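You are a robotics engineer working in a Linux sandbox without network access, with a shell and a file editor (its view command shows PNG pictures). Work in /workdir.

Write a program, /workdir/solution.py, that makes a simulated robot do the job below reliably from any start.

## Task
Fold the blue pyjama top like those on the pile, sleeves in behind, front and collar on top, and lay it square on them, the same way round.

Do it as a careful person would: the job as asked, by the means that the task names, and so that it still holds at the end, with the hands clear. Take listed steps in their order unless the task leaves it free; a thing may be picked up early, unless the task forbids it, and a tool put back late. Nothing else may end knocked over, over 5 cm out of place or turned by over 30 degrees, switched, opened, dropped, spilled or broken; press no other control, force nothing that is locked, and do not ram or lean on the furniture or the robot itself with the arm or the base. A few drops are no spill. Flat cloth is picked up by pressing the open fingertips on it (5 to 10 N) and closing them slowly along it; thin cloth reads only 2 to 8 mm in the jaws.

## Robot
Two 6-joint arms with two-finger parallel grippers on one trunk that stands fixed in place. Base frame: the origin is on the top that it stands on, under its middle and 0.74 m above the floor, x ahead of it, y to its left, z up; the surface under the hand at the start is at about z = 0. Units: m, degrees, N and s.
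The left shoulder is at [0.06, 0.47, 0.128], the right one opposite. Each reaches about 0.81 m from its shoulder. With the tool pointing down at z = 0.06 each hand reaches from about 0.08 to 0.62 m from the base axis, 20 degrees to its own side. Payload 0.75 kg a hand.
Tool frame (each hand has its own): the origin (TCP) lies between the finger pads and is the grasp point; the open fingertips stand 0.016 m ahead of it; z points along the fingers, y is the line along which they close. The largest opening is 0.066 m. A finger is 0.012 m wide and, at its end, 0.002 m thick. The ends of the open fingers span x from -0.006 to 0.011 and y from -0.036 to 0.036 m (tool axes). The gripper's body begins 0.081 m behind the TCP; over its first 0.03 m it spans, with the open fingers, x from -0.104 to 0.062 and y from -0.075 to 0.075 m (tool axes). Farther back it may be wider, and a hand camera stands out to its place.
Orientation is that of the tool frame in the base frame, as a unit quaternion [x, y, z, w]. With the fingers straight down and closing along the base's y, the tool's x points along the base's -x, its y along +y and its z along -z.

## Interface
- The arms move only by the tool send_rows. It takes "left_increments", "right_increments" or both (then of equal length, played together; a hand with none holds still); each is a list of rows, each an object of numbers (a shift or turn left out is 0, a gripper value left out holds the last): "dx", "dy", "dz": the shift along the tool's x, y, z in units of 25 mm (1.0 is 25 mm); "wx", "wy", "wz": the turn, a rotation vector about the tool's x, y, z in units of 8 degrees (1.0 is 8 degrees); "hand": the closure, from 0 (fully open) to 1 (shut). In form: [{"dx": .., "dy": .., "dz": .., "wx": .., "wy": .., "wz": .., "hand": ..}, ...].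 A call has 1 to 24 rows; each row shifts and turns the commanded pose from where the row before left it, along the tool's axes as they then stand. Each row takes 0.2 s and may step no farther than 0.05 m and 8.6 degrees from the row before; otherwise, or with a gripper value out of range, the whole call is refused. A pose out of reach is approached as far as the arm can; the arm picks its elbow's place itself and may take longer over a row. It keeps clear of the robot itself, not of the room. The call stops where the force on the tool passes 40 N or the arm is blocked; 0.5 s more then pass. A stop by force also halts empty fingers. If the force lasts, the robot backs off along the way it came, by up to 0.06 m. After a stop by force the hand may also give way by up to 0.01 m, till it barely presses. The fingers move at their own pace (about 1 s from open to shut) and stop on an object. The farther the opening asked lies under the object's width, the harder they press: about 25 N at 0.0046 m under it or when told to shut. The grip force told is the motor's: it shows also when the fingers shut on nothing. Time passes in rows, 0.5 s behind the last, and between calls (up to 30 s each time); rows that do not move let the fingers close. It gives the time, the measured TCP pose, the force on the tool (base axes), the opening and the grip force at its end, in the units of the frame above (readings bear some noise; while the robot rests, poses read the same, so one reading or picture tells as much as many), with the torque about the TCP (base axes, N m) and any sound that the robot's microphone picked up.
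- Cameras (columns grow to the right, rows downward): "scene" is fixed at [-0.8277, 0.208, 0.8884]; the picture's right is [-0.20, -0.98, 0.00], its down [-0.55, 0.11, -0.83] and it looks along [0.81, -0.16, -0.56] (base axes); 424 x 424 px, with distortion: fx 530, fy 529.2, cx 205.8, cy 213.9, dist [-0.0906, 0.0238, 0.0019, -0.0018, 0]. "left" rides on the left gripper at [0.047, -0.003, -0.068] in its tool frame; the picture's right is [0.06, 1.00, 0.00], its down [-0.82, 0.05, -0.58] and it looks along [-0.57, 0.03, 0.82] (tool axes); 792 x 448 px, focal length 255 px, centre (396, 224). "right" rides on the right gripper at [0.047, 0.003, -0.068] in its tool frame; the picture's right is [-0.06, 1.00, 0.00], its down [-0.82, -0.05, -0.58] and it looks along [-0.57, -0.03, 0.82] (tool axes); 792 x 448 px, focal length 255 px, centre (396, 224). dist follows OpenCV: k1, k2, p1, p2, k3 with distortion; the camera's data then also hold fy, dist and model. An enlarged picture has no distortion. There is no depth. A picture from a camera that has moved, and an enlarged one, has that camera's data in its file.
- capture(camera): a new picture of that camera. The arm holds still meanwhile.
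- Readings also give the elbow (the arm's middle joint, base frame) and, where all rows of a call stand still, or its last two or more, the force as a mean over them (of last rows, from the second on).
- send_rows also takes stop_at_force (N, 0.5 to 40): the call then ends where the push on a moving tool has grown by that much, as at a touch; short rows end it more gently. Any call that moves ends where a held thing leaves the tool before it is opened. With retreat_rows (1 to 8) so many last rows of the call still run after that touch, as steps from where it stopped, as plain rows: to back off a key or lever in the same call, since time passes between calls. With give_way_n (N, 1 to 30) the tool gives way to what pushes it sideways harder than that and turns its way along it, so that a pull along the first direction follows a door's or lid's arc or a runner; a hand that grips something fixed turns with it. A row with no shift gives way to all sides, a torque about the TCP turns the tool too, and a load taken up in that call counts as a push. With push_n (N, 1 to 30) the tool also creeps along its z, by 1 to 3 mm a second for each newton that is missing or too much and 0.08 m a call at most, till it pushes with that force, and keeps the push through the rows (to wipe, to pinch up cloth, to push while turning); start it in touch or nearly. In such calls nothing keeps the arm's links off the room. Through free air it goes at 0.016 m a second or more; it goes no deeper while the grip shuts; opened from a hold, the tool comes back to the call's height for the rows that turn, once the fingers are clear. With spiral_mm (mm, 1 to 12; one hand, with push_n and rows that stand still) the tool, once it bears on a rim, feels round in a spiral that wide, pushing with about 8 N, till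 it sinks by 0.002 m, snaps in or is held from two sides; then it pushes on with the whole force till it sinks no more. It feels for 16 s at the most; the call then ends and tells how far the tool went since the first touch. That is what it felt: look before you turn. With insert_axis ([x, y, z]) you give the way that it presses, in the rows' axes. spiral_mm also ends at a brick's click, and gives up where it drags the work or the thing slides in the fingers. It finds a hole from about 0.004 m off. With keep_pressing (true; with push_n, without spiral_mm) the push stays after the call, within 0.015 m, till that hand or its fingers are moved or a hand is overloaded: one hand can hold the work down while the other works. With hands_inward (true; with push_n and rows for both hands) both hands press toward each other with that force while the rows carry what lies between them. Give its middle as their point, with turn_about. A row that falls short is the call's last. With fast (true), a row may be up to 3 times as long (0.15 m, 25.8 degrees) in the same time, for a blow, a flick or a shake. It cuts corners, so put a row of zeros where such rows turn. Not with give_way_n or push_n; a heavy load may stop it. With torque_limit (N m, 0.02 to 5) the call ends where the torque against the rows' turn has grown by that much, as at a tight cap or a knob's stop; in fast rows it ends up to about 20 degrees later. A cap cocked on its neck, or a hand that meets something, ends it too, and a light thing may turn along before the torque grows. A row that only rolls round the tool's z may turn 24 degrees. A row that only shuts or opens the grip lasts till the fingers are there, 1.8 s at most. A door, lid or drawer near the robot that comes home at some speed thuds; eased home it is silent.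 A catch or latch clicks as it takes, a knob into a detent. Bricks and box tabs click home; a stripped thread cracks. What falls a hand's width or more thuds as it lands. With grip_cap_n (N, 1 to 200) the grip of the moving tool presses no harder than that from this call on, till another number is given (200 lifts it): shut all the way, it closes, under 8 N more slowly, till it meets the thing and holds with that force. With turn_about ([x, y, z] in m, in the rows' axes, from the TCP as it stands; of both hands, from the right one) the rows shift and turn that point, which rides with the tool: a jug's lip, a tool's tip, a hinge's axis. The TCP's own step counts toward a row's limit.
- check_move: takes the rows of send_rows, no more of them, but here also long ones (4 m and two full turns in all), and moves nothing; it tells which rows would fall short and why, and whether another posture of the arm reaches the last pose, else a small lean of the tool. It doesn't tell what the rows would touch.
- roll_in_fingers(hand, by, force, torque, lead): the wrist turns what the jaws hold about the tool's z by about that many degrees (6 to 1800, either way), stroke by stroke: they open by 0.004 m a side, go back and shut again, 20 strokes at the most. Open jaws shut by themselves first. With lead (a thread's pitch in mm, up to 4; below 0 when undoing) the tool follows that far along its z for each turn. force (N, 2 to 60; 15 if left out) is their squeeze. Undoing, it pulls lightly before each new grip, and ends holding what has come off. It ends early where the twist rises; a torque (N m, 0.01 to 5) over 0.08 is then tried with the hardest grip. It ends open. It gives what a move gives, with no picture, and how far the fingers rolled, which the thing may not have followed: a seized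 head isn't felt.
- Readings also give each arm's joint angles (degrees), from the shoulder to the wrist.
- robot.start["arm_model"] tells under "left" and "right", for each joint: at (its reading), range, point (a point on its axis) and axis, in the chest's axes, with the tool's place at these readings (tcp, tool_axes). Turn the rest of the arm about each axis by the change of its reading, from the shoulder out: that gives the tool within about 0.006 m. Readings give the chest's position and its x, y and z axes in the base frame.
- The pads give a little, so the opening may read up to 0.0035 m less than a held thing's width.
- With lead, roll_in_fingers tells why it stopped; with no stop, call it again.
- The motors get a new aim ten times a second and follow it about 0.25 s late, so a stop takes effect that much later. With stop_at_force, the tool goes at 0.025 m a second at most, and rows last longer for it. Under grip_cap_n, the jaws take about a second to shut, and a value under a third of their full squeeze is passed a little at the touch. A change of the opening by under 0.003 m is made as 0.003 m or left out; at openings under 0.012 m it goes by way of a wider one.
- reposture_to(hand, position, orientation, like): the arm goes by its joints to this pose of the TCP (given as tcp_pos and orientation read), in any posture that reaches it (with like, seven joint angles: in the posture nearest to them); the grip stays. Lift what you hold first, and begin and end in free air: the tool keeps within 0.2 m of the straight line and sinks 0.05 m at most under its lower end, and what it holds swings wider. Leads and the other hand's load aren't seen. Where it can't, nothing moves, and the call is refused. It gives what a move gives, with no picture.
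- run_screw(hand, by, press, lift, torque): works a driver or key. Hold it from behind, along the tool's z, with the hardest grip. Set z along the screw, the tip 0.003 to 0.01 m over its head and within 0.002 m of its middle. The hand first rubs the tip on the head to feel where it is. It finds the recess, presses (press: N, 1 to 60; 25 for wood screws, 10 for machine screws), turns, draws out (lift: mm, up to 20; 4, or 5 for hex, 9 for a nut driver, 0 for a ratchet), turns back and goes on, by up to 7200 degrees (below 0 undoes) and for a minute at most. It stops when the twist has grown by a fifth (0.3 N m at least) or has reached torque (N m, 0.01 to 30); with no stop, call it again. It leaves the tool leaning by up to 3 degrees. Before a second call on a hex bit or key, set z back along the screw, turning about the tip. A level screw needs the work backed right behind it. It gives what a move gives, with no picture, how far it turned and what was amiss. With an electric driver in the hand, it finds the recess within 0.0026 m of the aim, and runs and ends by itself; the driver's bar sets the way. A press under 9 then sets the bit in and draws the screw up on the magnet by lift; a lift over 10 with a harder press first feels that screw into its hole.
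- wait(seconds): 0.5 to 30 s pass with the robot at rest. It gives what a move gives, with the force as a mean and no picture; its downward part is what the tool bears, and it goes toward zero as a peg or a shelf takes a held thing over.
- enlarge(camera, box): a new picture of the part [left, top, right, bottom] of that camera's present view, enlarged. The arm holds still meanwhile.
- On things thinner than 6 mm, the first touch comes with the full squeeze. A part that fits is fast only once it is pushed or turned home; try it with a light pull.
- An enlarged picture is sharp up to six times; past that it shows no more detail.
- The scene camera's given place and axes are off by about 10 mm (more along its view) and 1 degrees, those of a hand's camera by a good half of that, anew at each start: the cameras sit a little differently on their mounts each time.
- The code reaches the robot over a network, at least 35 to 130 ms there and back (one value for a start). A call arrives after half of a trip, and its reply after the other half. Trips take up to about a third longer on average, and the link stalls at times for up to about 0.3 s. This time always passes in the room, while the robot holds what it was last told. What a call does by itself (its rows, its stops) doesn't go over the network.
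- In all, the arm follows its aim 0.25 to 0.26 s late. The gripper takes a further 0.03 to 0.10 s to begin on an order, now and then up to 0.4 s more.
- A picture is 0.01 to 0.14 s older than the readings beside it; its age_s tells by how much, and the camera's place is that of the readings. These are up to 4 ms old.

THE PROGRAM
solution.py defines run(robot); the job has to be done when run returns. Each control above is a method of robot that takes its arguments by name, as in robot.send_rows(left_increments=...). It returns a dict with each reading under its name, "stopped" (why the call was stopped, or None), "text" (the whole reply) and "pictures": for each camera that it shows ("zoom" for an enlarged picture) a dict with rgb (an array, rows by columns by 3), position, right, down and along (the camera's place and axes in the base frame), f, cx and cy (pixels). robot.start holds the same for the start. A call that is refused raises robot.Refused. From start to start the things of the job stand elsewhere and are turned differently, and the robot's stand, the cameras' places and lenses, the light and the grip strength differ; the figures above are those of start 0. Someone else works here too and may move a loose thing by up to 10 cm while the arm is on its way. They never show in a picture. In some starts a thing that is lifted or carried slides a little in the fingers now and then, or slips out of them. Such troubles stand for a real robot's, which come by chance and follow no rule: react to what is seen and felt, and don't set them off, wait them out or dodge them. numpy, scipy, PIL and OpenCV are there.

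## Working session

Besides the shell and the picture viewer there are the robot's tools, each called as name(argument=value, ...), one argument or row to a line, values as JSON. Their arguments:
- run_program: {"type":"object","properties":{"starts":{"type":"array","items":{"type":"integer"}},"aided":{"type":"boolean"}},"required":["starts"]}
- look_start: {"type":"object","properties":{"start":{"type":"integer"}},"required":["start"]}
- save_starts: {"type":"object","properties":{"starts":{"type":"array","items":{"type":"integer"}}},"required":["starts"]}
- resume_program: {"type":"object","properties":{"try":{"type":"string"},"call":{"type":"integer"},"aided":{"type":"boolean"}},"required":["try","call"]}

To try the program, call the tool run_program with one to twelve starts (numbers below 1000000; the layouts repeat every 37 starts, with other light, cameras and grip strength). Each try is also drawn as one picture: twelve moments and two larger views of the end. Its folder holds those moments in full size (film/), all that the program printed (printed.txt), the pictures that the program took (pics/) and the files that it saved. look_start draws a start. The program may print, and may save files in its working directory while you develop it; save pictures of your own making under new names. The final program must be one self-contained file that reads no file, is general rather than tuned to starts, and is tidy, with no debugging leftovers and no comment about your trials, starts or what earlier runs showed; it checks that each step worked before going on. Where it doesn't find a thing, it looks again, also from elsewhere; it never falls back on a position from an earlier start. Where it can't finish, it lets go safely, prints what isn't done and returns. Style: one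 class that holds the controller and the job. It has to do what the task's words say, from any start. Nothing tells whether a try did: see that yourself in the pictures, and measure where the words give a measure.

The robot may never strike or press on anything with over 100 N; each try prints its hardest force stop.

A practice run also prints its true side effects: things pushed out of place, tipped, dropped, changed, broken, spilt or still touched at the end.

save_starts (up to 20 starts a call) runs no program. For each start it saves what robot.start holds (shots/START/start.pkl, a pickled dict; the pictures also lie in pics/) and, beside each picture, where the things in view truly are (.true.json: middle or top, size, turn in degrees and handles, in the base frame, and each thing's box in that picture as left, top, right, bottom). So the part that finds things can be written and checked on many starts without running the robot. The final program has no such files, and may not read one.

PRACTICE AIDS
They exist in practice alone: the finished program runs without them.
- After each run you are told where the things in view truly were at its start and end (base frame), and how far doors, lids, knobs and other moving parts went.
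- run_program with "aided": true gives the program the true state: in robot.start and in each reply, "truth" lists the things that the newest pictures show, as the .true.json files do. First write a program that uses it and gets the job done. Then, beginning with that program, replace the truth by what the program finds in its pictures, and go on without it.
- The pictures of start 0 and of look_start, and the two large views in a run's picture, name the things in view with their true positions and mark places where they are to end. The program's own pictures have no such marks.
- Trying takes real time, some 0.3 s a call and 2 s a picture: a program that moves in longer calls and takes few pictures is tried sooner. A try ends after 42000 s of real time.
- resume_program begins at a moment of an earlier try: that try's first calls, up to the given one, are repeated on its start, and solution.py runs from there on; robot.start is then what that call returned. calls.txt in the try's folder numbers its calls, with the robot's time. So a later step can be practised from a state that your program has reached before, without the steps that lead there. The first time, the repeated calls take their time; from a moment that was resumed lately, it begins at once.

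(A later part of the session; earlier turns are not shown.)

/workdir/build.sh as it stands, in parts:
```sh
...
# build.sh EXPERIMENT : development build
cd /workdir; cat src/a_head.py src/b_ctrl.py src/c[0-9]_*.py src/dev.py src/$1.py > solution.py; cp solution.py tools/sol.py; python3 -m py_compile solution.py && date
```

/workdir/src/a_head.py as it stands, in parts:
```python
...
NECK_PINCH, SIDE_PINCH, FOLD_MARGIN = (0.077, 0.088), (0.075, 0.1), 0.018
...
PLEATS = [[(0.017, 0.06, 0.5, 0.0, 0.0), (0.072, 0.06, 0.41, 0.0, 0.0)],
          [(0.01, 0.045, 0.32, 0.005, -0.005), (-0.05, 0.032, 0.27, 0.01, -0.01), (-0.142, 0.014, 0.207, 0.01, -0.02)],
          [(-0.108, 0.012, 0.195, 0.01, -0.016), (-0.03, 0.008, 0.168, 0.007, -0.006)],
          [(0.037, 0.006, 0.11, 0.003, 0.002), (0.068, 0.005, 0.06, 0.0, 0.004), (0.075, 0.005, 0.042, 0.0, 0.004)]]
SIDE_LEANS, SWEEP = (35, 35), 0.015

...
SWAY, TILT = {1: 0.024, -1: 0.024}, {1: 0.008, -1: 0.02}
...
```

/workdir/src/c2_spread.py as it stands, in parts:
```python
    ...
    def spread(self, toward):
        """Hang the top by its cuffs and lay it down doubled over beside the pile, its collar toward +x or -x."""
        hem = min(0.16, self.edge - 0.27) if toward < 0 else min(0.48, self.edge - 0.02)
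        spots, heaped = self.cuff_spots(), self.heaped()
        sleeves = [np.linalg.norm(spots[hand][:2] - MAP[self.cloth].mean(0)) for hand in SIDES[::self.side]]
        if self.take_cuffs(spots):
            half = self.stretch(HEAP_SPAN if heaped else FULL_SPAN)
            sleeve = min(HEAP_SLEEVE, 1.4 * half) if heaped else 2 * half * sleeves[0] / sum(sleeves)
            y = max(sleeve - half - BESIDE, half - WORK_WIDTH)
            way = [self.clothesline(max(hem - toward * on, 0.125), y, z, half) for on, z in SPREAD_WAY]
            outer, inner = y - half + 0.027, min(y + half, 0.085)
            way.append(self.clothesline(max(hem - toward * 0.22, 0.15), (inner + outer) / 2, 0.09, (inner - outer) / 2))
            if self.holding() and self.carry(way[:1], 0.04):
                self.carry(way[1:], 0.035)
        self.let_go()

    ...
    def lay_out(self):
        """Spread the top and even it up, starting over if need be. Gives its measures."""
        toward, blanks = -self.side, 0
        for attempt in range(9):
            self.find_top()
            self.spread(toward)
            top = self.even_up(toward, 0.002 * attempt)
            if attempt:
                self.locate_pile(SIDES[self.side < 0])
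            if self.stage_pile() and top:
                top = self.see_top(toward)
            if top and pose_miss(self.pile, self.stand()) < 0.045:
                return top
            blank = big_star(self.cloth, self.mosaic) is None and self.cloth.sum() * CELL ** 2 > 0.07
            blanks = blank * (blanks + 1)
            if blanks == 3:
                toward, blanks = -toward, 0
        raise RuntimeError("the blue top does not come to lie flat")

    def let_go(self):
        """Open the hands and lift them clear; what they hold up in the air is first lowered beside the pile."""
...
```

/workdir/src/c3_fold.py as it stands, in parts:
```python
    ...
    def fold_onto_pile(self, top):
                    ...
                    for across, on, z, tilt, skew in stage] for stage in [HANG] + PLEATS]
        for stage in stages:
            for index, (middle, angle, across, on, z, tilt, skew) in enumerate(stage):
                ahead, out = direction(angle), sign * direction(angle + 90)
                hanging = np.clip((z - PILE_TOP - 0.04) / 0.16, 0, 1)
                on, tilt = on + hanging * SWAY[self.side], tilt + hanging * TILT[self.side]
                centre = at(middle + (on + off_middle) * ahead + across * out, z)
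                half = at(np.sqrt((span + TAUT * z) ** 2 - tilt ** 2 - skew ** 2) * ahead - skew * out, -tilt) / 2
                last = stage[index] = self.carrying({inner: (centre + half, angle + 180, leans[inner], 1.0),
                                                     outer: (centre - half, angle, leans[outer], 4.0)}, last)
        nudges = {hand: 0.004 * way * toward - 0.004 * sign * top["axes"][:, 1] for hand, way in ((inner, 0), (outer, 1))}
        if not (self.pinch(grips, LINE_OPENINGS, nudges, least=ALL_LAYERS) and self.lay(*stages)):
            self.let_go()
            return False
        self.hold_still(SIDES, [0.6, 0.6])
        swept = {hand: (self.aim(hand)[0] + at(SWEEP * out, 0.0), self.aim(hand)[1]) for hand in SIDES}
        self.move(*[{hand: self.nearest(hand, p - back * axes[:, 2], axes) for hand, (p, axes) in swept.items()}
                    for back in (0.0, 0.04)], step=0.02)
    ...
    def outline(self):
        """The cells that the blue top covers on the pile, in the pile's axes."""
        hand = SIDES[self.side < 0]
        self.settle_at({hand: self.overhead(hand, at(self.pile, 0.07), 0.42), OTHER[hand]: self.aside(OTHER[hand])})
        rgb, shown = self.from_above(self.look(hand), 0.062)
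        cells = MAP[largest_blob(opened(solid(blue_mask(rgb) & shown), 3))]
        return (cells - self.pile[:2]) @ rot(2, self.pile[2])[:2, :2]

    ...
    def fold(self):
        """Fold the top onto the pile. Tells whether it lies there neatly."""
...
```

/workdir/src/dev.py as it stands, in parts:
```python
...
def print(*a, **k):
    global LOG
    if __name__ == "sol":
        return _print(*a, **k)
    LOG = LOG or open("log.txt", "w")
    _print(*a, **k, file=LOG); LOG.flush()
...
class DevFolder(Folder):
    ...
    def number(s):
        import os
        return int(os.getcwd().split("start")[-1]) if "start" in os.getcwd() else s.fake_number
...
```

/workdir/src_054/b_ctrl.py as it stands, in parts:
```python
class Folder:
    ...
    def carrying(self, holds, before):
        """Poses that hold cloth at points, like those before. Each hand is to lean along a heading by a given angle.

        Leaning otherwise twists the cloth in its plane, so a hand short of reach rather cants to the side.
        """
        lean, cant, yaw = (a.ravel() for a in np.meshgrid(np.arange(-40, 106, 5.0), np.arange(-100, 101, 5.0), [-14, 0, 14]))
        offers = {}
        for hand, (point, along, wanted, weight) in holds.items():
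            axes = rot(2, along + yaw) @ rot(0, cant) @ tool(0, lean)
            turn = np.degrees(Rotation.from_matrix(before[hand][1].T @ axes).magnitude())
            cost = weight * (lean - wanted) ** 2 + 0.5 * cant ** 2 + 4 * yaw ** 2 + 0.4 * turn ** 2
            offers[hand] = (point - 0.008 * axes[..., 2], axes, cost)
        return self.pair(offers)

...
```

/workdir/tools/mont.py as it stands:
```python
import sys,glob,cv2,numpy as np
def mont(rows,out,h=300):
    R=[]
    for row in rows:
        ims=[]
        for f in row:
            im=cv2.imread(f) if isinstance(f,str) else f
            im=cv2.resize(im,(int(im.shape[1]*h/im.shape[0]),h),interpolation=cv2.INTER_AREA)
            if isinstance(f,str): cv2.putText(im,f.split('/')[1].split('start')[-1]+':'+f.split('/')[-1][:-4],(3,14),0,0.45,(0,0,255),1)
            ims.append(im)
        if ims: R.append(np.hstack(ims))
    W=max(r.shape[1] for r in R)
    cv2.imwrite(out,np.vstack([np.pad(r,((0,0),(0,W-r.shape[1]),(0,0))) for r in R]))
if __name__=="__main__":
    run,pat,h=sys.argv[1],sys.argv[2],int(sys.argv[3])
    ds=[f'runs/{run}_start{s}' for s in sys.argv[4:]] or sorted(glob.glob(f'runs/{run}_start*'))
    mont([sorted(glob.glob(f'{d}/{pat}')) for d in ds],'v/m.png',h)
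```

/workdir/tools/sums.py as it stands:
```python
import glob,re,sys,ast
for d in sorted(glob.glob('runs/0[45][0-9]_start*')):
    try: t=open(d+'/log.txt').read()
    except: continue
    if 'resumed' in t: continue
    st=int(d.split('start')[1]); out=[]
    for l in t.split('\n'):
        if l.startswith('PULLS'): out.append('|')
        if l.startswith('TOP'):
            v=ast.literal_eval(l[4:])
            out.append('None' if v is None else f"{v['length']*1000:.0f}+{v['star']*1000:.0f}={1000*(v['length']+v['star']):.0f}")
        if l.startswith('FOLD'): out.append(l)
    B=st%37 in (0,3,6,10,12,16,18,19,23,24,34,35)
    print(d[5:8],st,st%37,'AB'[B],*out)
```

View /workdir/v/v1.png

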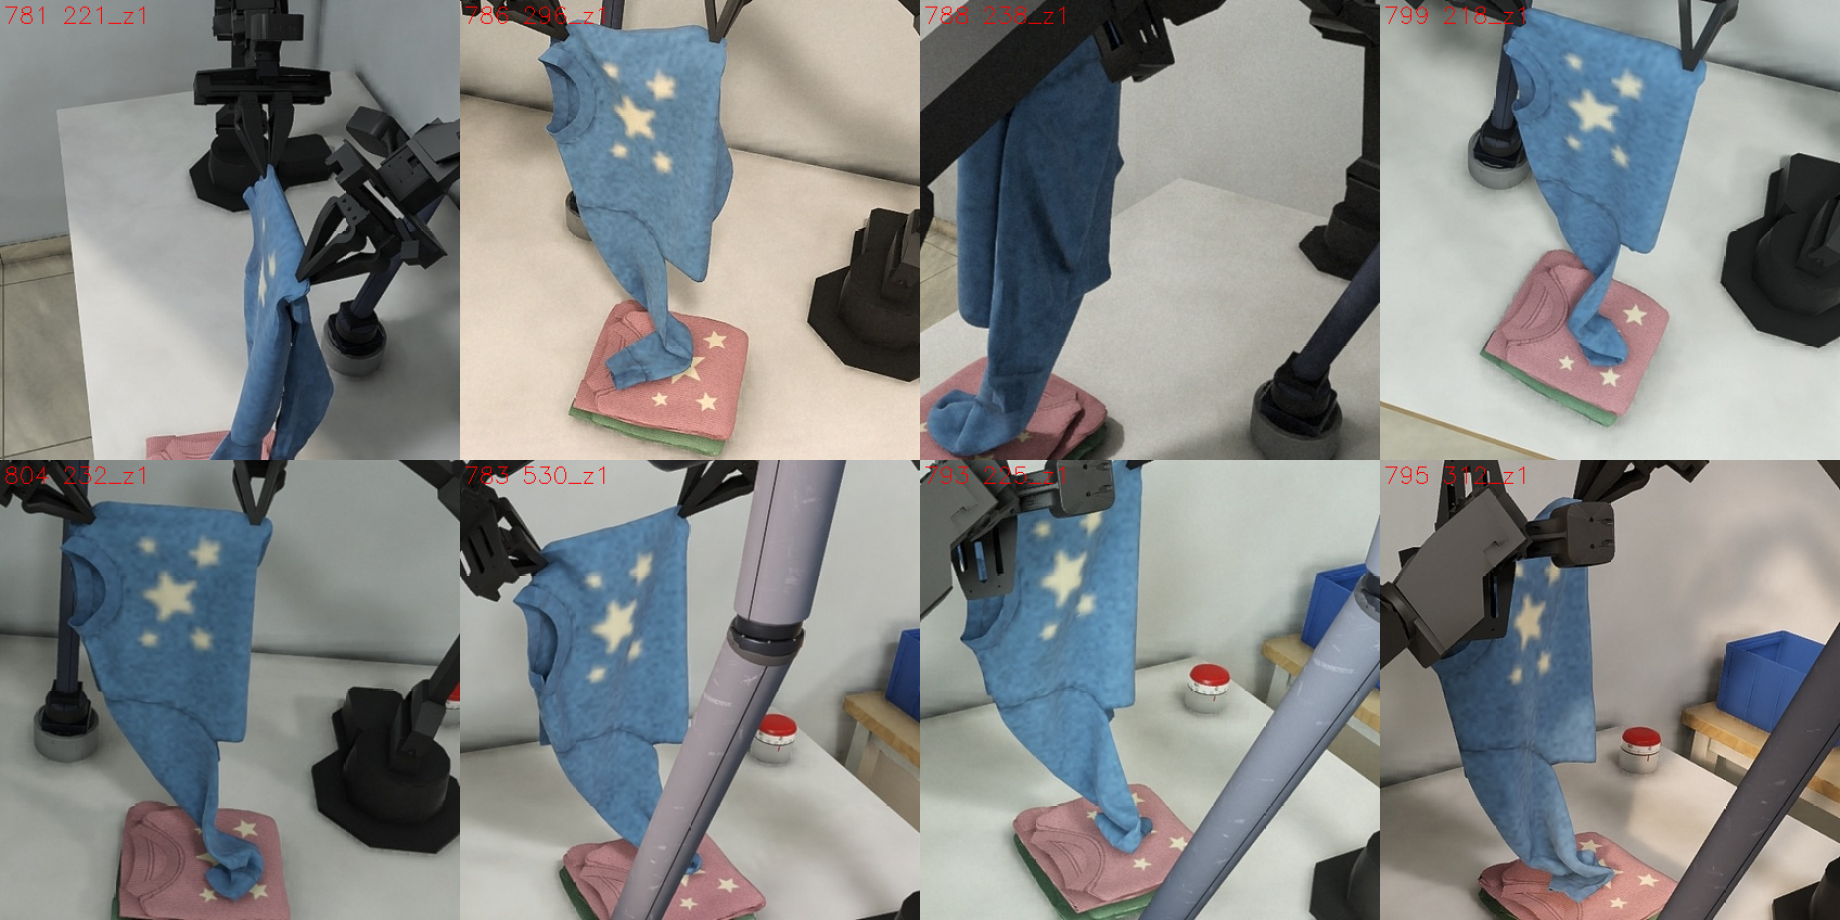

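```bash
cd /workdir; python3 - <<'E'
def sub(f,a,b):
    t=open(f).read(); assert t.count(a)==1,(f,a,t.count(a)); open(f,'w').write(t.replace(a,b))
sub('src/b_ctrl.py','for hand, (point, along, wanted, weight) in holds.items():','for hand, (point, along, wanted, weight, canted) in holds.items():')
sub('src/b_ctrl.py','0.5 * cant ** 2 + 4 * yaw','0.5 * (cant - canted) ** 2 + 4 * yaw')
sub('src/c3_fold.py','leans[inner], 1.0),','leans[inner], 1.0, 0.0),')
sub('src/c3_fold.py','leans[outer], 4.0)}, last)','leans[outer], 4.0, CANT * np.clip((z - 0.24) / 0.1, 0, 1))}, last)')
sub('src/a_head.py','SIDE_LEANS, SWEEP = (35, 35), 0.015','SIDE_LEANS, SWEEP, CANT, FAR_HEM, SPREADS = (35, 35), 0.015, 0.0, 0.48, 9')
sub('src/c2_spread.py','min(0.48, self.edge - 0.02)','min(FAR_HEM, self.edge - 0.02)')
sub('src/c2_spread.py','for attempt in range(9):','for attempt in range(SPREADS):')
E
cat > src/e31.py <<'E'
BL = [0, 3, 6, 10, 12, 16, 18, 19, 23, 24, 34, 35]
def skewed(d):
    P = [[list(w) for w in part] for part in PLEATS]
    for w, k in ((P[0][1], 0.5), (P[1][0], 1), (P[1][1], 1), (P[1][2], 0.2)):
        w[0] += k * d * 0.7; w[4] += k * d
    return P
ROW = [1, 1, 0, 1, 1, 1, 0, 0, 0, 1, 0]
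DESIGN = [[1 - ROW[(j - i) % 11] for j in range(6)] for i in range(11)] + [[1] * 6]
VARS = [dict(SIDE_LEANS=(35, (35, 8)[d[0]]), FOLD_MARGIN=(0.018, 0.03)[d[1]], CANT=(0, 35)[d[2]], PLEATS=skewed(-0.03 * d[3]),
             FAR_HEM=(0.48, 0.44)[d[4]], TILT={-1: (0.01, -0.005)[d[5]], 1: 0.008}, SIDE_PINCH=(0.075, 0.104), SPREADS=2) for d in DESIGN]
def experiment(f):
    k = BL.index(f.number() % 37); globals().update(VARS[k]); print("DESIGN", DESIGN[k]); open("variant.txt", "w").write("".join(c for c, d in zip("LMCSHT", DESIGN[k]) if d)); f.tag = "heap"
    f.neaten = lambda: len(f.outline())
    try: f.fold()
    except GiveUp: print(traceback.format_exc()); f.let_go()
E
./build.sh e31; i=0; for l in 0 3 6 10 12 16 18 19 23 24 34 35; do VAR=$i python3 tools/t12.py $l; i=$((i+1)); done; V=1 VAR=11 python3 tools/t12.py 16 | grep carry | cut -c1-200; cat tools/bs.py
```

```text
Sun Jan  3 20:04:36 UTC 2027
0 -1 ok [ 0.273 -0.187 -7.117] t 238 cpu 4 [] []
3 -1 ok [ 0.273 -0.187 -7.117] t 239 cpu 4 [] []
6 -1 ok [ 0.273 -0.187 -7.117] t 238 cpu 4 [] []
10 -1 ok [ 0.273 -0.187 -7.117] t 239 cpu 4 [] []
12 -1 ok [ 0.273 -0.187 -7.117] t 238 cpu 4 [] []
16 -1 ok [ 0.273 -0.187 -7.117] t 239 cpu 4 [] []
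18 -1 ok [ 0.273 -0.187 -7.117] t 237 cpu 4 [] []
19 -1 ok [ 0.273 -0.187 -7.117] t 238 cpu 4 [] []
23 -1 ok [ 0.273 -0.187 -7.117] t 239 cpu 4 [] []
24 -1 ok [ 0.273 -0.187 -7.117] t 238 cpu 4 [] []
34 -1 ok [ 0.273 -0.187 -7.117] t 238 cpu 4 [] []
35 -1 ok [ 0.273 -0.187 -7.117] t 237 cpu 4 [] []
      carry l [0.445 0.076 0.08 ] lean  10/ 10 cant   5 q [  42.   48.   43.   11.   93. -134.] r [0.311 0.066 0.08 ] lean  35/ 32 cant   0 q [ 76.  43.  58. -35.  70.  81.]
      carry l [0.458 0.06  0.202] lean   0/ 10 cant  20 q [  41.   36.   42.   14.   88. -133.] r [0.322 0.049 0.198] lean  35/ 32 cant   5 q [ 74.  34.  52. -31.  78.  73.]
      carry l [0.464 0.045 0.283] lean   5/ 10 cant  35 q [  40.   29.   44.   20.   78. -117.] r [ 0.337 -0.011  0.278] lean  35/ 32 cant  10 q [ 65.  13.  70. -17.  65.  47.]
      carry l [0.429 0.036 0.362] lean  10/ 10 cant  40 q [ 46.  22.  40.  11.  77. -93.] r [ 0.327 -0.061  0.357] lean  35/ 32 cant  25 q [50.  2. 71. 18. 68. 13.]
      carry l [0.366 0.025 0.443] lean  20/ 10 cant  50 q [ 59.  12.  46.  -9.  70. -65.] r [ 0.311 -0.105  0.438] lean  35/ 32 cant  30 q [38. 11. 44. 40. 99. -3.]
      carry l [0.286 0.005 0.542] lean  40/ 10 cant  65 q [ 72.   8.  42. -24.  62. -54.] r [ 0.269 -0.138  0.538] lean  56/ 32 cant  44 q [30.  5. 44. 65. 98. 16.]
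      carry l [ 0.296 -0.036  0.588] lean  40/ 10 cant  90 q [ 75.  13.  40. -41.  45. -58.] r [ 0.278 -0.18   0.583] lean  58/ 32 cant  70 q [ 19.   6.  42.  85. 100.  30.]
      carry l [ 0.306 -0.038  0.552] lean  40/ 10 cant  80 q [ 73.  13.  41. -34.  49. -56.] r [ 0.288 -0.181  0.548] lean  53/ 32 cant  64 q [ 19.   8.  43.  83. 106.  23.]
      carry l [ 0.358 -0.046  0.462] lean  30/ 10 cant  65 q [ 69.  20.  40. -33.  59. -47.] r [ 0.325 -0.184  0.457] lean  40/ 32 cant  55 q [ 20.  16.  43.  74. 117.  -2.]
      carry l [ 0.293 -0.055  0.37 ] lean  25/ 10 cant  45 q [ 75.  20.  48. -28.  70. -33.] r [ 0.242 -0.186  0.37 ] lean  35/ 32 cant  45 q [ 28.  -6.  85.  56. 105. -27.]
      carry l [ 0.235 -0.062  0.318] lean  20/ 10 cant  30 q [ 79.  25.  44. -20.  82. -26.] r [ 0.178 -0.19   0.323] lean  35/ 32 cant  35 q [ 37. -20. 104.  48.  91. -32.]
      carry l [ 0.151 -0.069  0.255] lean  15/ 10 cant  15 q [ 85.  28.  46. -11.  88. -16.] r [ 0.108 -0.2    0.26 ] lean  35/ 32 cant  20 q [ 58. -36. 124.  32.  69. -24.]
      carry l [ 0.184 -0.075  0.242] lean  15/ 10 cant  15 q [ 81.  30.  45. -10.  86. -19.] r [ 0.151 -0.209  0.248] lean  35/ 32 cant  10 q [ 53. -36. 124.  27.  66. -32.]
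      carry l [ 0.255 -0.092  0.217] lean  20/ 10 cant  15 q [ 72.  33.  45.  -5.  77. -27.] r [ 0.232 -0.227  0.22 ] lean  35/ 32 cant   5 q [ 35. -28. 124.  31.  65. -55.]
      carry l [ 0.316 -0.111  0.16 ] lean  20/ 10 cant  20 q [ 68.  41.  44.  -7.  68. -31.] r [ 0.301 -0.246  0.16 ] lean  35/ 32 cant  -0 q [ 25. -17. 127.  36.  56. -75.]
      carry l [ 0.345 -0.124  0.11 ] lean  25/ 10 cant  15 q [ 64.  46.  44.   2.  61. -37.] r [ 0.332 -0.258  0.11 ] lean  35/ 32 cant  -0 q [ 20.  -8. 129.  42.  50. -88.]
      carry l [ 0.351 -0.127  0.092] lean  25/ 10 cant  15 q [ 63.  49.  43.   3.  60. -38.] r [ 0.339 -0.262  0.092] lean  35/ 32 cant  -0 q [ 19.  -5. 130.  44.  48. -92.]
"""bs.py A|B out RUNS : top views of all packets of one side"""
import sys,glob,cv2,os; sys.path.insert(0,'/workdir/tools')
from pk import sheet
B={0,3,6,10,12,16,18,19,23,24,34,35}; ims=[]
for r in sys.argv[3:]:
    for d in sorted(glob.glob(f'/workdir/runs/{r}_start*')):
        n=int(d.split('start')[1]); fs=sorted(glob.glob(d+'/s*_end.jpg'))
        if fs and (n%37 in B)==(sys.argv[1]=='B'):
            im=cv2.imread(fs[0])[:,:340].copy(); v=open(d+'/variant.txt').read() if os.path.exists(d+'/variant.txt') else ''
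            cv2.putText(im,f"{r} {n} {v[:14]}",(3,22),0,0.8,(0,0,255),2); ims.append(im)
sheet(ims,sys.argv[2],int(os.environ.get('H',205)))
```

run_program(
  starts=[814,817,820,824,826,830,832,833,837,838,848,849],
  aided=true,
)

```text
start 814: the program ran to its end; ended at 330 s after 278 calls; force stops 0; side effects: pyjama pile was pushed out of place; picture: runs/055_start814/film.png
truly, at the start (base frame, m): blue pyjama top middle [0.176, 0.142, 0.028], its own corners (two of the hem, then the upper outer ends) [[0.2, 0.235, 0.004], [0.214, 0.025, 0.002], [0.168, 0.127, 0.001], [0.153, 0.139, 0.001]], the middle of its top edge [0.245, 0.11, 0.002], 16% lying open; dial middle [0.548, -0.64, 0.048], turned to 0.0 degrees (shut 0.0, open 355.0); kitchen timer middle [0.548, -0.64, 0.017], turned -105.0 degrees; folded pink pyjama top middle [0.159, -0.26, 0.039], turned -100.0 degrees; folded green pyjama top middle [0.171, -0.25, 0.013], turned -103.0 degrees
truly, at the end (base frame, m): blue pyjama top middle [0.264, -0.217, 0.068], its own corners (two of the hem, then the upper outer ends) [[0.233, -0.183, 0.057], [0.281, -0.249, 0.054], [0.319, -0.132, 0.053], [0.201, -0.147, 0.053]], the middle of its top edge [0.248, -0.108, 0.052], 22% lying open; folded pink pyjama top middle [0.27, -0.205, 0.039], turned 10.0 degrees; folded green pyjama top middle [0.259, -0.215, 0.013], turned 7.0 degrees
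truly, parts that move: dial turns from 0 (shut) to 355 (open) degrees: 0 at the start, 0 to 0 on the way, 0 at the end

start 817: the program ran to its end; ended at 301 s after 254 calls; force stops 0; side effects: pyjama pile was pushed out of place; picture: runs/055_start817/film.png
truly, at the start (base frame, m): blue pyjama top middle [0.177, 0.206, 0.028], its own corners (two of the hem, then the upper outer ends) [[0.148, 0.297, 0.004], [0.272, 0.127, 0.002], [0.178, 0.188, 0.001], [0.159, 0.191, 0.001]], the middle of its top edge [0.253, 0.215, 0.002], 15% lying open; dial middle [0.548, -0.54, 0.048], turned to 0.0 degrees (shut 0.0, open 355.0); kitchen timer middle [0.548, -0.54, 0.017], turned -105.0 degrees; folded pink pyjama top middle [0.23, -0.298, 0.039], turned -103.0 degrees; folded green pyjama top middle [0.242, -0.288, 0.013], turned -105.0 degrees
truly, at the end (base frame, m): blue pyjama top middle [0.272, -0.215, 0.068], its own corners (two of the hem, then the upper outer ends) [[0.234, -0.231, 0.055], [0.282, -0.249, 0.057], [0.34, -0.152, 0.06], [0.167, -0.14, 0.054]], the middle of its top edge [0.254, -0.115, 0.057], 23% lying open; folded pink pyjama top middle [0.279, -0.204, 0.039], turned 10.0 degrees; folded green pyjama top middle [0.268, -0.214, 0.013], turned 4.0 degrees
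truly, parts that move: dial turns from 0 (shut) to 355 (open) degrees: 0 at the start, 0 to 0 on the way, 0 at the end

start 820: the program ran to its end; ended at 307 s after 268 calls; force stops 0; side effects: pyjama pile was pushed out of place; picture: runs/055_start820/film.png
truly, at the start (base frame, m): blue pyjama top middle [0.189, 0.23, 0.028], its own corners (two of the hem, then the upper outer ends) [[0.187, 0.326, 0.004], [0.256, 0.128, 0.002], [0.185, 0.214, 0.001], [0.167, 0.222, 0.001]], the middle of its top edge [0.264, 0.218, 0.002], 15% lying open; dial middle [0.548, -0.54, 0.048], turned to 0.0 degrees (shut 0.0, open 355.0); kitchen timer middle [0.548, -0.54, 0.017], turned -105.0 degrees; folded pink pyjama top middle [0.235, -0.254, 0.039], turned -58.0 degrees; folded green pyjama top middle [0.23, -0.235, 0.013], turned -61.0 degrees
truly, at the end (base frame, m): blue pyjama top middle [0.261, -0.217, 0.068], its own corners (two of the hem, then the upper outer ends) [[0.209, -0.198, 0.056], [0.302, -0.213, 0.061], [0.314, -0.141, 0.063], [0.198, -0.127, 0.053]], the middle of its top edge [0.241, -0.112, 0.049], 22% lying open; folded pink pyjama top middle [0.267, -0.209, 0.039], turned 9.0 degrees; folded green pyjama top middle [0.254, -0.217, 0.013], turned 5.0 degrees
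truly, parts that move: dial turns from 0 (shut) to 355 (open) degrees: 0 at the start, 0 to 0 on the way, 0 at the end

start 824: the program ran to its end; ended at 318 s after 286 calls; force stops 0; side effects: pyjama pile was pushed out of place; picture: runs/055_start824/film.png
truly, at the start (base frame, m): blue pyjama top middle [0.174, 0.05, 0.028], its own corners (two of the hem, then the upper outer ends) [[0.204, 0.141, 0.004], [0.205, -0.069, 0.002], [0.165, 0.035, 0.001], [0.151, 0.049, 0.001]], the middle of its top edge [0.241, 0.014, 0.002], 16% lying open; dial middle [0.548, -0.64, 0.048], turned to 0.0 degrees (shut 0.0, open 355.0); kitchen timer middle [0.548, -0.64, 0.017], turned -105.0 degrees; folded pink pyjama top middle [0.206, -0.266, 0.039], turned -61.0 degrees; folded green pyjama top middle [0.199, -0.246, 0.013], turned -64.0 degrees
truly, at the end (base frame, m): blue pyjama top middle [0.4, 0.128, 0.013], its own corners (two of the hem, then the upper outer ends) [[0.258, 0.462, 0.011], [0.42, -0.126, 0.003], [0.412, -0.055, 0.002], [0.489, 0.249, 0.015]], the middle of its top edge [0.503, 0.085, 0.006], 46% lying open; folded pink pyjama top middle [0.286, -0.208, 0.039], turned 4.0 degrees; folded green pyjama top middle [0.274, -0.213, 0.013], turned 0.0 degrees
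truly, parts that move: dial turns from 0 (shut) to 355 (open) degrees: 0 at the start, 0 to 0 on the way, 0 at the end

start 826: the program ran to its end; ended at 332 s after 278 calls; force stops 0; side effects: pyjama pile was pushed out of place; picture: runs/055_start826/film.png
truly, at the start (base frame, m): blue pyjama top middle [0.086, 0.14, 0.028], its own corners (two of the hem, then the upper outer ends) [[0.085, 0.236, 0.004], [0.152, 0.037, 0.002], [0.081, 0.124, 0.001], [0.064, 0.132, 0.001]], the middle of its top edge [0.161, 0.127, 0.002], 15% lying open; dial middle [0.448, -0.64, 0.048], turned to 0.0 degrees (shut 0.0, open 355.0); kitchen timer middle [0.448, -0.64, 0.017], turned -105.0 degrees; folded pink pyjama top middle [0.119, -0.229, 0.039], turned -92.0 degrees; folded green pyjama top middle [0.125, -0.216, 0.013], turned -94.0 degrees
truly, at the end (base frame, m): blue pyjama top middle [0.284, -0.213, 0.067], its own corners (two of the hem, then the upper outer ends) [[0.277, -0.173, 0.055], [0.298, -0.237, 0.064], [0.344, -0.125, 0.053], [0.206, -0.128, 0.053]], the middle of its top edge [0.269, -0.104, 0.049], 23% lying open; folded pink pyjama top middle [0.286, -0.201, 0.039], turned 10.0 degrees; folded green pyjama top middle [0.276, -0.212, 0.013], turned 7.0 degrees
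truly, parts that move: dial turns from 0 (shut) to 355 (open) degrees: 0 at the start, 0 to 0 on the way, 0 at the end

start 830: the program ran to its end; ended at 480 s after 384 calls; force stops 0; side effects: pyjama pile was pushed out of place; picture: runs/055_start830/film.png
truly, at the start (base frame, m): blue pyjama top middle [0.157, 0.157, 0.028], its own corners (two of the hem, then the upper outer ends) [[0.205, 0.239, 0.004], [0.162, 0.034, 0.002], [0.145, 0.144, 0.001], [0.134, 0.16, 0.001]], the middle of its top edge [0.215, 0.107, 0.002], 16% lying open; dial middle [0.548, -0.54, 0.048], turned to 0.0 degrees (shut 0.0, open 355.0); kitchen timer middle [0.548, -0.54, 0.017], turned -105.0 degrees; folded pink pyjama top middle [0.234, -0.289, 0.039], turned -92.0 degrees; folded green pyjama top middle [0.24, -0.276, 0.013], turned -95.0 degrees
truly, at the end (base frame, m): blue pyjama top middle [0.311, 0.222, 0.009], its own corners (two of the hem, then the upper outer ends) [[0.203, 0.631, 0.002], [0.181, -0.069, 0.014], [0.327, 0.039, 0.002], [0.323, 0.339, 0.023]], the middle of its top edge [0.294, 0.168, 0.021], 49% lying open; folded pink pyjama top middle [0.28, -0.198, 0.039], turned 1.0 degrees; folded green pyjama top middle [0.271, -0.194, 0.013], turned -4.0 degrees
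truly, parts that move: dial turns from 0 (shut) to 355 (open) degrees: 0 at the start, 0 to 0 on the way, 0 at the end

start 832: the program ran to its end; ended at 339 s after 292 calls; force stops 0; side effects: pyjama pile was pushed out of place; picture: runs/055_start832/film.png
truly, at the start (base frame, m): blue pyjama top middle [0.151, 0.181, 0.028], its own corners (two of the hem, then the upper outer ends) [[0.16, 0.276, 0.004], [0.206, 0.072, 0.002], [0.145, 0.165, 0.001], [0.128, 0.175, 0.001]], the middle of its top edge [0.224, 0.16, 0.002], 15% lying open; dial middle [0.548, -0.54, 0.048], turned to 0.0 degrees (shut 0.0, open 355.0); kitchen timer middle [0.548, -0.54, 0.017], turned -105.0 degrees; folded pink pyjama top middle [0.138, -0.242, 0.039], turned -75.0 degrees; folded green pyjama top middle [0.129, -0.223, 0.013], turned -78.0 degrees
truly, at the end (base frame, m): blue pyjama top middle [0.263, -0.209, 0.068], its own corners (two of the hem, then the upper outer ends) [[0.2, -0.231, 0.056], [0.263, -0.241, 0.055], [0.327, -0.135, 0.054], [0.176, -0.112, 0.049]], the middle of its top edge [0.262, -0.098, 0.053], 24% lying open; folded pink pyjama top middle [0.276, -0.203, 0.039], turned 13.0 degrees; folded green pyjama top middle [0.265, -0.213, 0.013], turned 9.0 degrees
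truly, parts that move: dial turns from 0 (shut) to 355 (open) degrees: 0 at the start, 0 to 0 on the way, 0 at the end

start 833: the program ran to its end; ended at 320 s after 270 calls; force stops 0; side effects: pyjama pile was pushed out of place; picture: runs/055_start833/film.png
truly, at the start (base frame, m): blue pyjama top middle [0.15, 0.179, 0.028], its own corners (two of the hem, then the upper outer ends) [[0.147, 0.275, 0.004], [0.218, 0.078, 0.002], [0.146, 0.162, 0.001], [0.128, 0.17, 0.001]], the middle of its top edge [0.225, 0.168, 0.002], 16% lying open; dial middle [0.548, -0.54, 0.048], turned to 0.0 degrees (shut 0.0, open 355.0); kitchen timer middle [0.548, -0.54, 0.017], turned -105.0 degrees; folded pink pyjama top middle [0.249, -0.24, 0.039], turned -124.0 degrees; folded green pyjama top middle [0.266, -0.238, 0.013], turned -126.0 degrees
truly, at the end (base frame, m): blue pyjama top middle [0.256, -0.219, 0.067], its own corners (two of the hem, then the upper outer ends) [[0.18, -0.2, 0.053], [0.252, -0.263, 0.054], [0.339, -0.148, 0.053], [0.204, -0.128, 0.053]], the middle of its top edge [0.288, -0.103, 0.053], 24% lying open; folded pink pyjama top middle [0.281, -0.209, 0.039], turned 1.0 degrees; folded green pyjama top middle [0.271, -0.206, 0.013], turned -4.0 degrees
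truly, parts that move: dial turns from 0 (shut) to 355 (open) degrees: 0 at the start, 0 to 0 on the way, 0 at the end

start 837: the program ran to its end; ended at 293 s after 265 calls; force stops 0; side effects: pyjama pile was pushed out of place; picture: runs/055_start837/film.png
truly, at the start (base frame, m): blue pyjama top middle [0.131, 0.219, 0.028], its own corners (two of the hem, then the upper outer ends) [[0.106, 0.311, 0.004], [0.22, 0.135, 0.002], [0.13, 0.201, 0.001], [0.111, 0.205, 0.001]], the middle of its top edge [0.206, 0.224, 0.002], 16% lying open; dial middle [0.548, -0.54, 0.048], turned to 0.0 degrees (shut 0.0, open 355.0); kitchen timer middle [0.548, -0.54, 0.017], turned -105.0 degrees; folded pink pyjama top middle [0.245, -0.257, 0.039], turned -99.0 degrees; folded green pyjama top middle [0.256, -0.246, 0.013], turned -101.0 degrees
truly, at the end (base frame, m): blue pyjama top middle [0.269, -0.204, 0.066], its own corners (two of the hem, then the upper outer ends) [[0.222, -0.128, 0.055], [0.256, -0.252, 0.053], [0.349, -0.147, 0.054], [0.203, -0.095, 0.055]], the middle of its top edge [0.293, -0.104, 0.068], 23% lying open; folded pink pyjama top middle [0.278, -0.208, 0.039], turned -2.0 degrees; folded green pyjama top middle [0.269, -0.204, 0.013], turned -6.0 degrees
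truly, parts that move: dial turns from 0 (shut) to 355 (open) degrees: 0 at the start, 0 to 0 on the way, 0 at the end

start 838: the program ran to its end; ended at 305 s after 260 calls; force stops 0; side effects: pyjama pile was pushed out of place; picture: runs/055_start838/film.png
truly, at the start (base frame, m): blue pyjama top middle [0.176, 0.076, 0.028], its own corners (two of the hem, then the upper outer ends) [[0.178, 0.172, 0.004], [0.24, -0.028, 0.002], [0.171, 0.06, 0.001], [0.154, 0.068, 0.001]], the middle of its top edge [0.25, 0.061, 0.002], 15% lying open; dial middle [0.548, -0.64, 0.048], turned to 0.0 degrees (shut 0.0, open 355.0); kitchen timer middle [0.548, -0.64, 0.017], turned -105.0 degrees; folded pink pyjama top middle [0.255, -0.26, 0.039], turned -111.0 degrees; folded green pyjama top middle [0.269, -0.253, 0.013], turned -114.0 degrees
truly, at the end (base frame, m): blue pyjama top middle [0.276, -0.221, 0.067], its own corners (two of the hem, then the upper outer ends) [[0.231, -0.179, 0.056], [0.299, -0.265, 0.053], [0.339, -0.149, 0.059], [0.204, -0.117, 0.053]], the middle of its top edge [0.28, -0.118, 0.052], 23% lying open; folded pink pyjama top middle [0.279, -0.214, 0.039], turned 2.0 degrees; folded green pyjama top middle [0.269, -0.216, 0.013], turned -3.0 degrees
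truly, parts that move: dial turns from 0 (shut) to 355 (open) degrees: 0 at the start, 0 to 0 on the way, 0 at the end

start 848: the program ran to its end; ended at 329 s after 283 calls; force stops 0; side effects: pyjama pile was pushed out of place; picture: runs/055_start848/film.png
truly, at the start (base frame, m): blue pyjama top middle [0.182, 0.174, 0.028], its own corners (two of the hem, then the upper outer ends) [[0.21, 0.266, 0.004], [0.215, 0.056, 0.002], [0.173, 0.159, 0.001], [0.159, 0.172, 0.001]], the middle of its top edge [0.25, 0.139, 0.002], 15% lying open; dial middle [0.548, -0.54, 0.048], turned to 0.0 degrees (shut 0.0, open 355.0); kitchen timer middle [0.548, -0.54, 0.017], turned -105.0 degrees; folded pink pyjama top middle [0.18, -0.26, 0.039], turned -104.0 degrees
truly, at the end (base frame, m): blue pyjama top middle [0.286, -0.194, 0.066], its own corners (two of the hem, then the upper outer ends) [[0.222, -0.139, 0.055], [0.321, -0.213, 0.056], [0.341, -0.114, 0.053], [0.206, -0.101, 0.051]], the middle of its top edge [0.263, -0.093, 0.052], 22% lying open; folded pink pyjama top middle [0.288, -0.196, 0.039], turned 11.0 degrees; folded green pyjama top middle [0.277, -0.206, 0.013], turned 7.0 degrees
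truly, parts that move: dial turns from 0 (shut) to 355 (open) degrees: 0 at the start, 0 to 0 on the way, 0 at the end

start 849: the program ran to its end; ended at 303 s after 262 calls; force stops 0; side effects: pyjama pile was pushed out of place; picture: runs/055_start849/film.png
truly, at the start (base frame, m): blue pyjama top middle [0.154, 0.159, 0.028], its own corners (two of the hem, then the upper outer ends) [[0.186, 0.249, 0.004], [0.182, 0.04, 0.002], [0.144, 0.145, 0.001], [0.131, 0.158, 0.001]], the middle of its top edge [0.22, 0.121, 0.002], 16% lying open; dial middle [0.548, -0.54, 0.048], turned to 0.0 degrees (shut 0.0, open 355.0); kitchen timer middle [0.548, -0.54, 0.017], turned -105.0 degrees; folded pink pyjama top middle [0.249, -0.135, 0.039], turned -64.0 degrees; folded green pyjama top middle [0.241, -0.116, 0.013], turned -67.0 degrees
truly, at the end (base frame, m): blue pyjama top middle [0.249, -0.213, 0.067], its own corners (two of the hem, then the upper outer ends) [[0.188, -0.212, 0.055], [0.259, -0.244, 0.055], [0.349, -0.159, 0.053], [0.183, -0.116, 0.059]], the middle of its top edge [0.277, -0.116, 0.056], 23% lying open; folded pink pyjama top middle [0.266, -0.21, 0.039], turned 0.0 degrees; folded green pyjama top middle [0.259, -0.211, 0.013], turned -3.0 degrees
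truly, parts that move: dial turns from 0 (shut) to 355 (open) degrees: 0 at the start, 0 to 0 on the way, 0 at the end
```

```bash
cd /workdir; H=370 python3 tools/bs.py B v1 055; for s in 814 817 820 824 826 830 832 833 837 838 848 849; do echo "$s $(cat runs/055_start$s/variant.txt) $(grep -h -m1 carry runs/055_start$s/log.txt | grep -o 'lean *[-0-9]*/ *[-0-9]*' | tr '\n' ' ') $(grep -h sides runs/055_start$s/log.txt | head -1 | cut -d p -f1)"; done; python3 tools/sums.py | tail -12
```

```text
814 C lean -10/ -5 lean  35/ 35     sides [(-66, 116, 101), (52, 106, 93), (-68, 111, 94), (58, 96, 90)] 
817 LS lean   0/  0 lean  35/ 32     sides [(-70, 117, 105), (74, 109, 90), (-62, 124, 103), (78, 95, 88)] 
820 MH lean  15/ 15 lean  35/ 35     sides [(-70, 108, 96), (60, 117, 93), (-88, 110, 88), (84, 95, 89)] 
824 LCT  
826 LMS lean  -5/ -5 lean  35/ 32     sides [(54, 115, 107), (50, 103, 92), (-76, 112, 85), (26, 97, 95)] 
830 LMCH lean -15/-13 lean  45/ 45  
832 MCST lean   0/  3 lean  35/ 35     sides [(-58, 111, 105), (94, 122, 103), (-94, 107, 90), (74, 98, 85)] 
833 CSH lean  10/ 12 lean  35/ 35     sides [(72, 105, 91), (38, 116, 103), (-10, 113, 111), (42, 90, 86)] 
837 SHT lean  15/ 18 lean  35/ 35     sides [(50, 107, 101), (40, 121, 111), (-90, 109, 83), (84, 94, 84)] 
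838 LHT lean  10/  5 lean  30/ 30     sides [(-60, 108, 103), (88, 108, 94), (-88, 112, 81), (18, 101, 93)] 
848 MT lean -10/ -2 lean  35/ 35     sides [(-64, 111, 103), (82, 116, 102), (-96, 108, 79), (20, 89, 87)] 
849 LMCSHT lean  15/ 12 lean  30/ 30     sides [(72, 120, 101), (72, 118, 93), (-78, 114, 107), (72, 89, 83)] 
055 814 0 B | 238+62=300 200+101=301 FOLD True
055 817 3 B | 232+59=291 188+98=286 FOLD True
055 820 6 B | 236+64=300 194+104=298 FOLD True
055 824 10 B | 236+62=298 180+74=254 | 258+24=282 178+72=250
055 826 12 B | 236+61=297 198+100=298 FOLD True
055 830 16 B | 234+59=293 None | 248+24=272 192+92=284 FOLD False | None | None
055 832 18 B | 232+60=292 196+99=295 FOLD True
055 833 19 B | 232+61=293 218+61=279 194+92=286 FOLD True
055 837 23 B | 230+63=293 192+98=290 FOLD True
055 838 24 B | 236+60=296 190+97=287 FOLD True
055 848 34 B | 234+61=295 226+61=287 190+98=288 FOLD True
055 849 35 B | 234+62=296 190+102=292 FOLD True
```

View /workdir/v/v1.png

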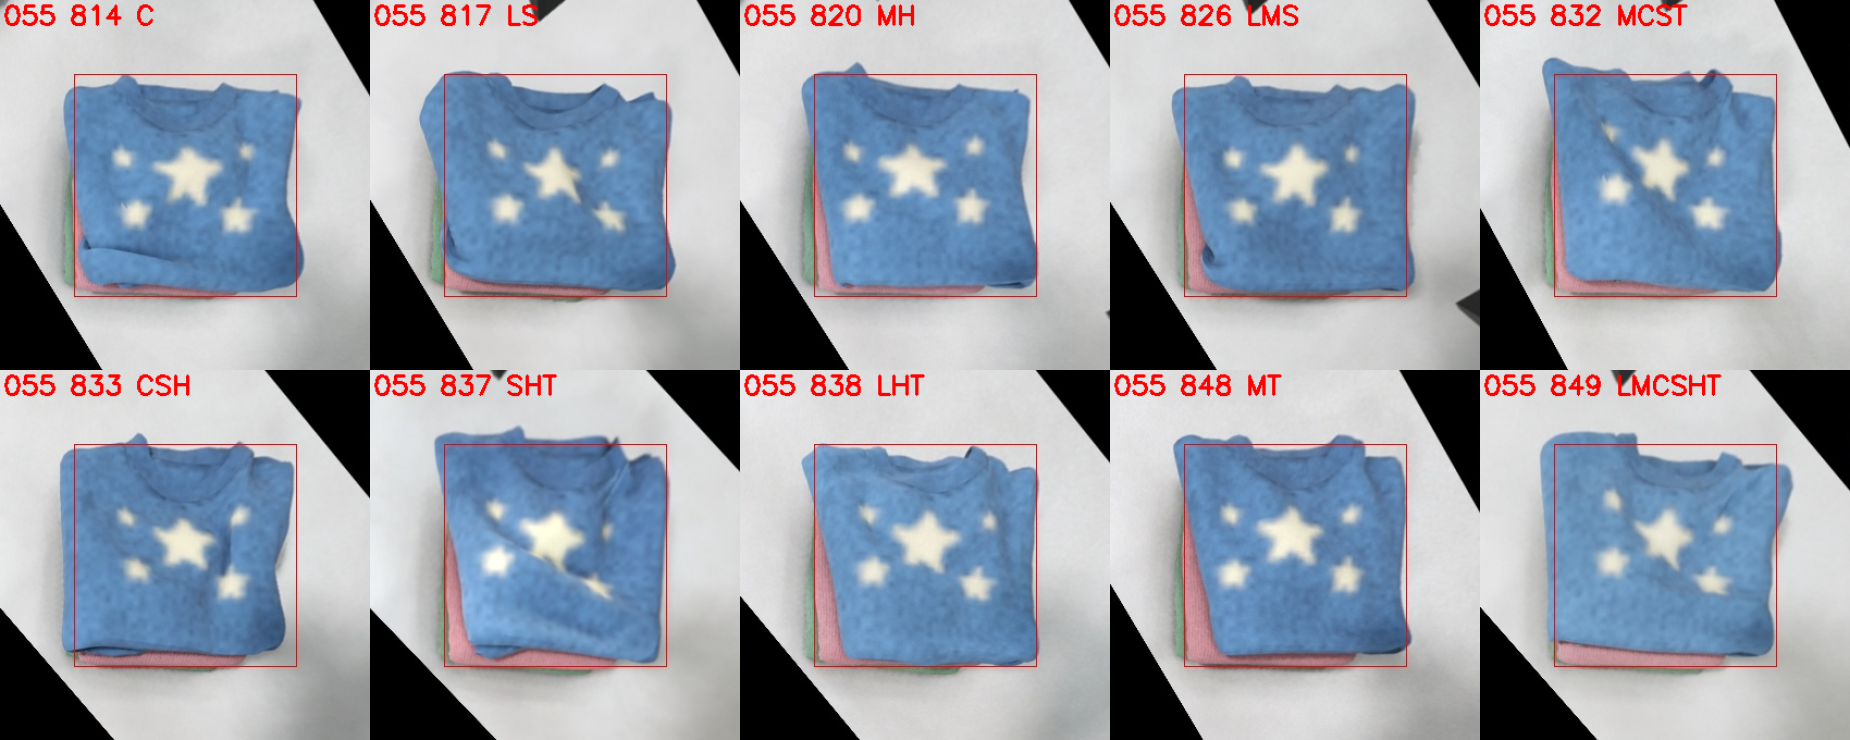

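```bash
cd /workdir; python3 tools/pk.py 055 'L*,A*,heap#9' 260 v1 824 830 833 848; cat > tools/al.py <<'E'
import glob,re,sys,ast
for r in sys.argv[1:]:
  for d in sorted(glob.glob(f'/workdir/runs/{r}_start*')):
    try: L=open(d+'/log.txt').read().split('\n')
    except: continue
    st=int(d.split('start')[1]); B=st%37 in (0,3,6,10,12,16,18,19,23,24,34,35); prev=None; pr=[]
    for l in L:
        if l.startswith(('PULLS','spot')): prev=None
        if 'press #' in l: pr.append(re.sub(r"[{}':a-z]",'',l.split(None,2)[2]).replace('  ',' '))
        if l.startswith('[pinch'): pr.append(' '.join(re.findall(r'[lr] \[[^]]*\]|F\[[^]]*\]',l)))
        if l.startswith('TOP'):
            v=ast.literal_eval(l[4:]); s='None' if v is None else f"{v['length']*1000:.0f}+{v['star']*1000:.0f}"
            if prev and pr: print(r,st,'AB'[B],prev,'->',s,'|',' | '.join(pr))
            prev=s if v else None; pr=[]
E
python3 tools/al.py 054 055 | cut -c1-220
```

```text
054 779 A 232+61 -> 200+96 | 29 3.3, 3.0 | l [ 0.257 -0.081  0.023] F[2.7, -5.1, 9.0] r [ 0.255 -0.265  0.02 ] F[0.5, 0.3, 7.8]
054 781 A 230+61 -> 192+94 | 29 5.9, 0.0 | 31 2.1 | l [ 0.246 -0.082  0.022] F[-1.2, 3.7, 8.2] r [ 0.257 -0.266  0.021] F[0.7, 0.3, 8.5]
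054 783 B 238+65 -> 172+74 | 29 4.9, 5.3 | l [0.351 0.319 0.02 ] F[-0.2, -2.3, 6.1] r [0.389 0.142 0.022] F[-9.7, -13.7, 6.7]
054 783 B 254+36 -> None | 29 2.5, 4.2 | l [0.314 0.274 0.018] F[-0.6, 0.8, 6.1] r [0.313 0.096 0.021] F[-4.3, -9.6, 5.6]
054 783 B 242+47 -> 192+103 | 29 0.0, 4.7 | 31 1.9 | l [0.332 0.273 0.02 ] F[-0.6, 1.4, 5.0] r [0.324 0.094 0.022] F[-1.7, -2.4, 7.1]
054 786 A 232+60 -> None | 43 4.3, 4.6 | l [ 0.26  -0.08   0.021] F[2.0, -3.0, 6.6] r [ 0.255 -0.262  0.02 ] F[1.5, 1.8, 7.6]
054 786 A 254+25 -> 192+98 | 29 4.6, 2.9 | l [ 0.335 -0.031  0.021] F[3.5, -6.1, 7.6] r [ 0.31  -0.215  0.021] F[0.7, 0.7, 7.6]
054 787 B 232+62 -> 192+86 | 29 3.4, 3.8 | l [0.381 0.254 0.02 ] F[2.9, -1.8, 8.0] r [0.378 0.075 0.023] F[-5.2, -7.9, 7.0]
054 787 B 246+33 -> 194+97 | 29 4.0, 5.2 | l [0.366 0.202 0.022] F[-0.2, 0.3, 7.2] r [0.347 0.022 0.022] F[-1.2, 1.7, 7.1]
054 788 A 234+62 -> 196+95 | 29 4.4, 4.2 | l [ 0.27  -0.079  0.026] F[4.1, -7.3, 6.8] r [ 0.278 -0.26   0.02 ] F[0.6, 0.0, 7.1]
054 793 B 234+60 -> 196+98 | 29 5.4, 2.1 | l [0.394 0.258 0.02 ] F[-0.6, 0.1, 7.0] r [0.399 0.074 0.022] F[-3.5, -6.4, 3.8]
054 795 B 230+64 -> None | 43 6.2, 3.0 | l [0.379 0.261 0.017] F[0.5, -0.5, 7.0] r [0.376 0.082 0.023] F[4.5, 8.1, 6.5]
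054 795 B 248+33 -> 192+96 | 29 5.4, 5.1 | l [0.348 0.21  0.02 ] F[-1.1, -1.1, 6.8] r [0.333 0.029 0.023] F[-0.2, 3.0, 6.7]
054 799 A 234+62 -> 192+98 | 29 6.4, 5.8 | l [ 0.263 -0.079  0.022] F[-0.5, 2.8, 7.5] r [ 0.269 -0.258  0.021] F[-2.5, -2.4, 7.2]
054 804 A 234+63 -> 198+95 | 29 4.5, 5.1 | l [ 0.253 -0.074  0.021] F[4.3, -8.5, 6.6] r [ 0.252 -0.256  0.02 ] F[2.0, 0.2, 7.5]
055 814 B 238+62 -> 200+101 | 29 5.5, 7.0 | l [0.395 0.257 0.021] F[3.1, -1.4, 6.9] r [0.404 0.074 0.023] F[-5.0, -5.4, 6.8]
055 817 B 232+59 -> 188+98 | 29 1.9, 2.0 | l [0.394 0.275 0.02 ] F[-0.2, -1.5, 6.1] r [0.402 0.093 0.023] F[3.5, 7.1, 6.5]
055 820 B 236+64 -> 194+104 | 29 3.0, 3.0 | l [0.321 0.261 0.021] F[-0.7, -1.6, 7.0] r [0.349 0.081 0.023] F[7.3, 12.8, 7.1]
055 824 B 236+62 -> 180+74 | 29 3.4, 4.2 | l [0.394 0.25  0.019] F[0.5, -1.8, 6.7] r [0.391 0.072 0.023] F[2.5, 5.1, 4.8]
055 824 B 258+24 -> 178+72 | 29 3.4, 4.5 | l [0.35  0.199 0.021] F[1.4, 0.0, 7.8] r [0.333 0.018 0.022] F[-1.1, 3.1, 6.4]
055 826 B 236+61 -> 198+100 | 29 3.5, 3.2 | l [0.395 0.253 0.02 ] F[-1.1, -1.3, 7.5] r [0.396 0.072 0.024] F[2.2, 4.2, 5.3]
055 830 B 234+59 -> None | 29 6.0, 3.3 | l [0.358 0.248 0.019] F[2.0, -4.2, 8.7] r [0.359 0.073 0.021] F[4.3, 9.1, 6.7]
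055 830 B 248+24 -> 192+92 | 29 5.8, 4.6 | l [0.321 0.185 0.021] F[-0.7, 0.3, 5.8] r [0.301 0.006 0.02 ] F[-2.0, -4.0, 7.9]
055 832 B 232+60 -> 196+99 | 29 4.3, 3.5 | l [0.38  0.266 0.017] F[-0.2, -1.7, 7.1] r [0.38  0.083 0.023] F[-2.2, -0.7, 6.1]
055 833 B 232+61 -> 218+61 | 29 4.6, 3.2 | l [0.348 0.26  0.017] F[0.1, -0.5, 7.2] r [0.348 0.08  0.024] F[4.3, 7.7, 5.9]
055 833 B 218+61 -> 194+92 | 29 3.6, 4.6 | l [0.36  0.256 0.017] F[-0.5, -1.6, 7.1] r [0.368 0.08  0.025] F[-7.9, -10.7, 6.4]
055 837 B 230+63 -> 192+98 | 29 4.8, 3.1 | l [0.335 0.262 0.019] F[-0.6, -1.6, 7.0] r [0.337 0.086 0.023] F[6.4, 12.5, 8.7]
055 838 B 236+60 -> 190+97 | 29 6.7, 2.0 | l [0.36  0.257 0.019] F[0.9, -2.8, 6.7] r [0.37  0.079 0.022] F[-4.2, -5.9, 3.7]
055 848 B 234+61 -> 226+61 | 29 5.9, 4.6 | l [0.393 0.259 0.019] F[3.9, -3.1, 5.5] r [0.394 0.078 0.024] F[5.6, 8.5, 7.0]
055 848 B 226+61 -> 190+98 | 29 5.3, 4.6 | l [0.399 0.258 0.019] F[-0.1, -0.4, 7.8] r [0.4   0.078 0.024] F[5.6, 9.3, 7.5]
055 849 B 234+62 -> 190+102 | 29 2.2, 2.2 | l [0.344 0.251 0.02 ] F[0.1, 1.1, 6.3] r [0.345 0.075 0.022] F[-0.6, 0.3, 5.6]
```

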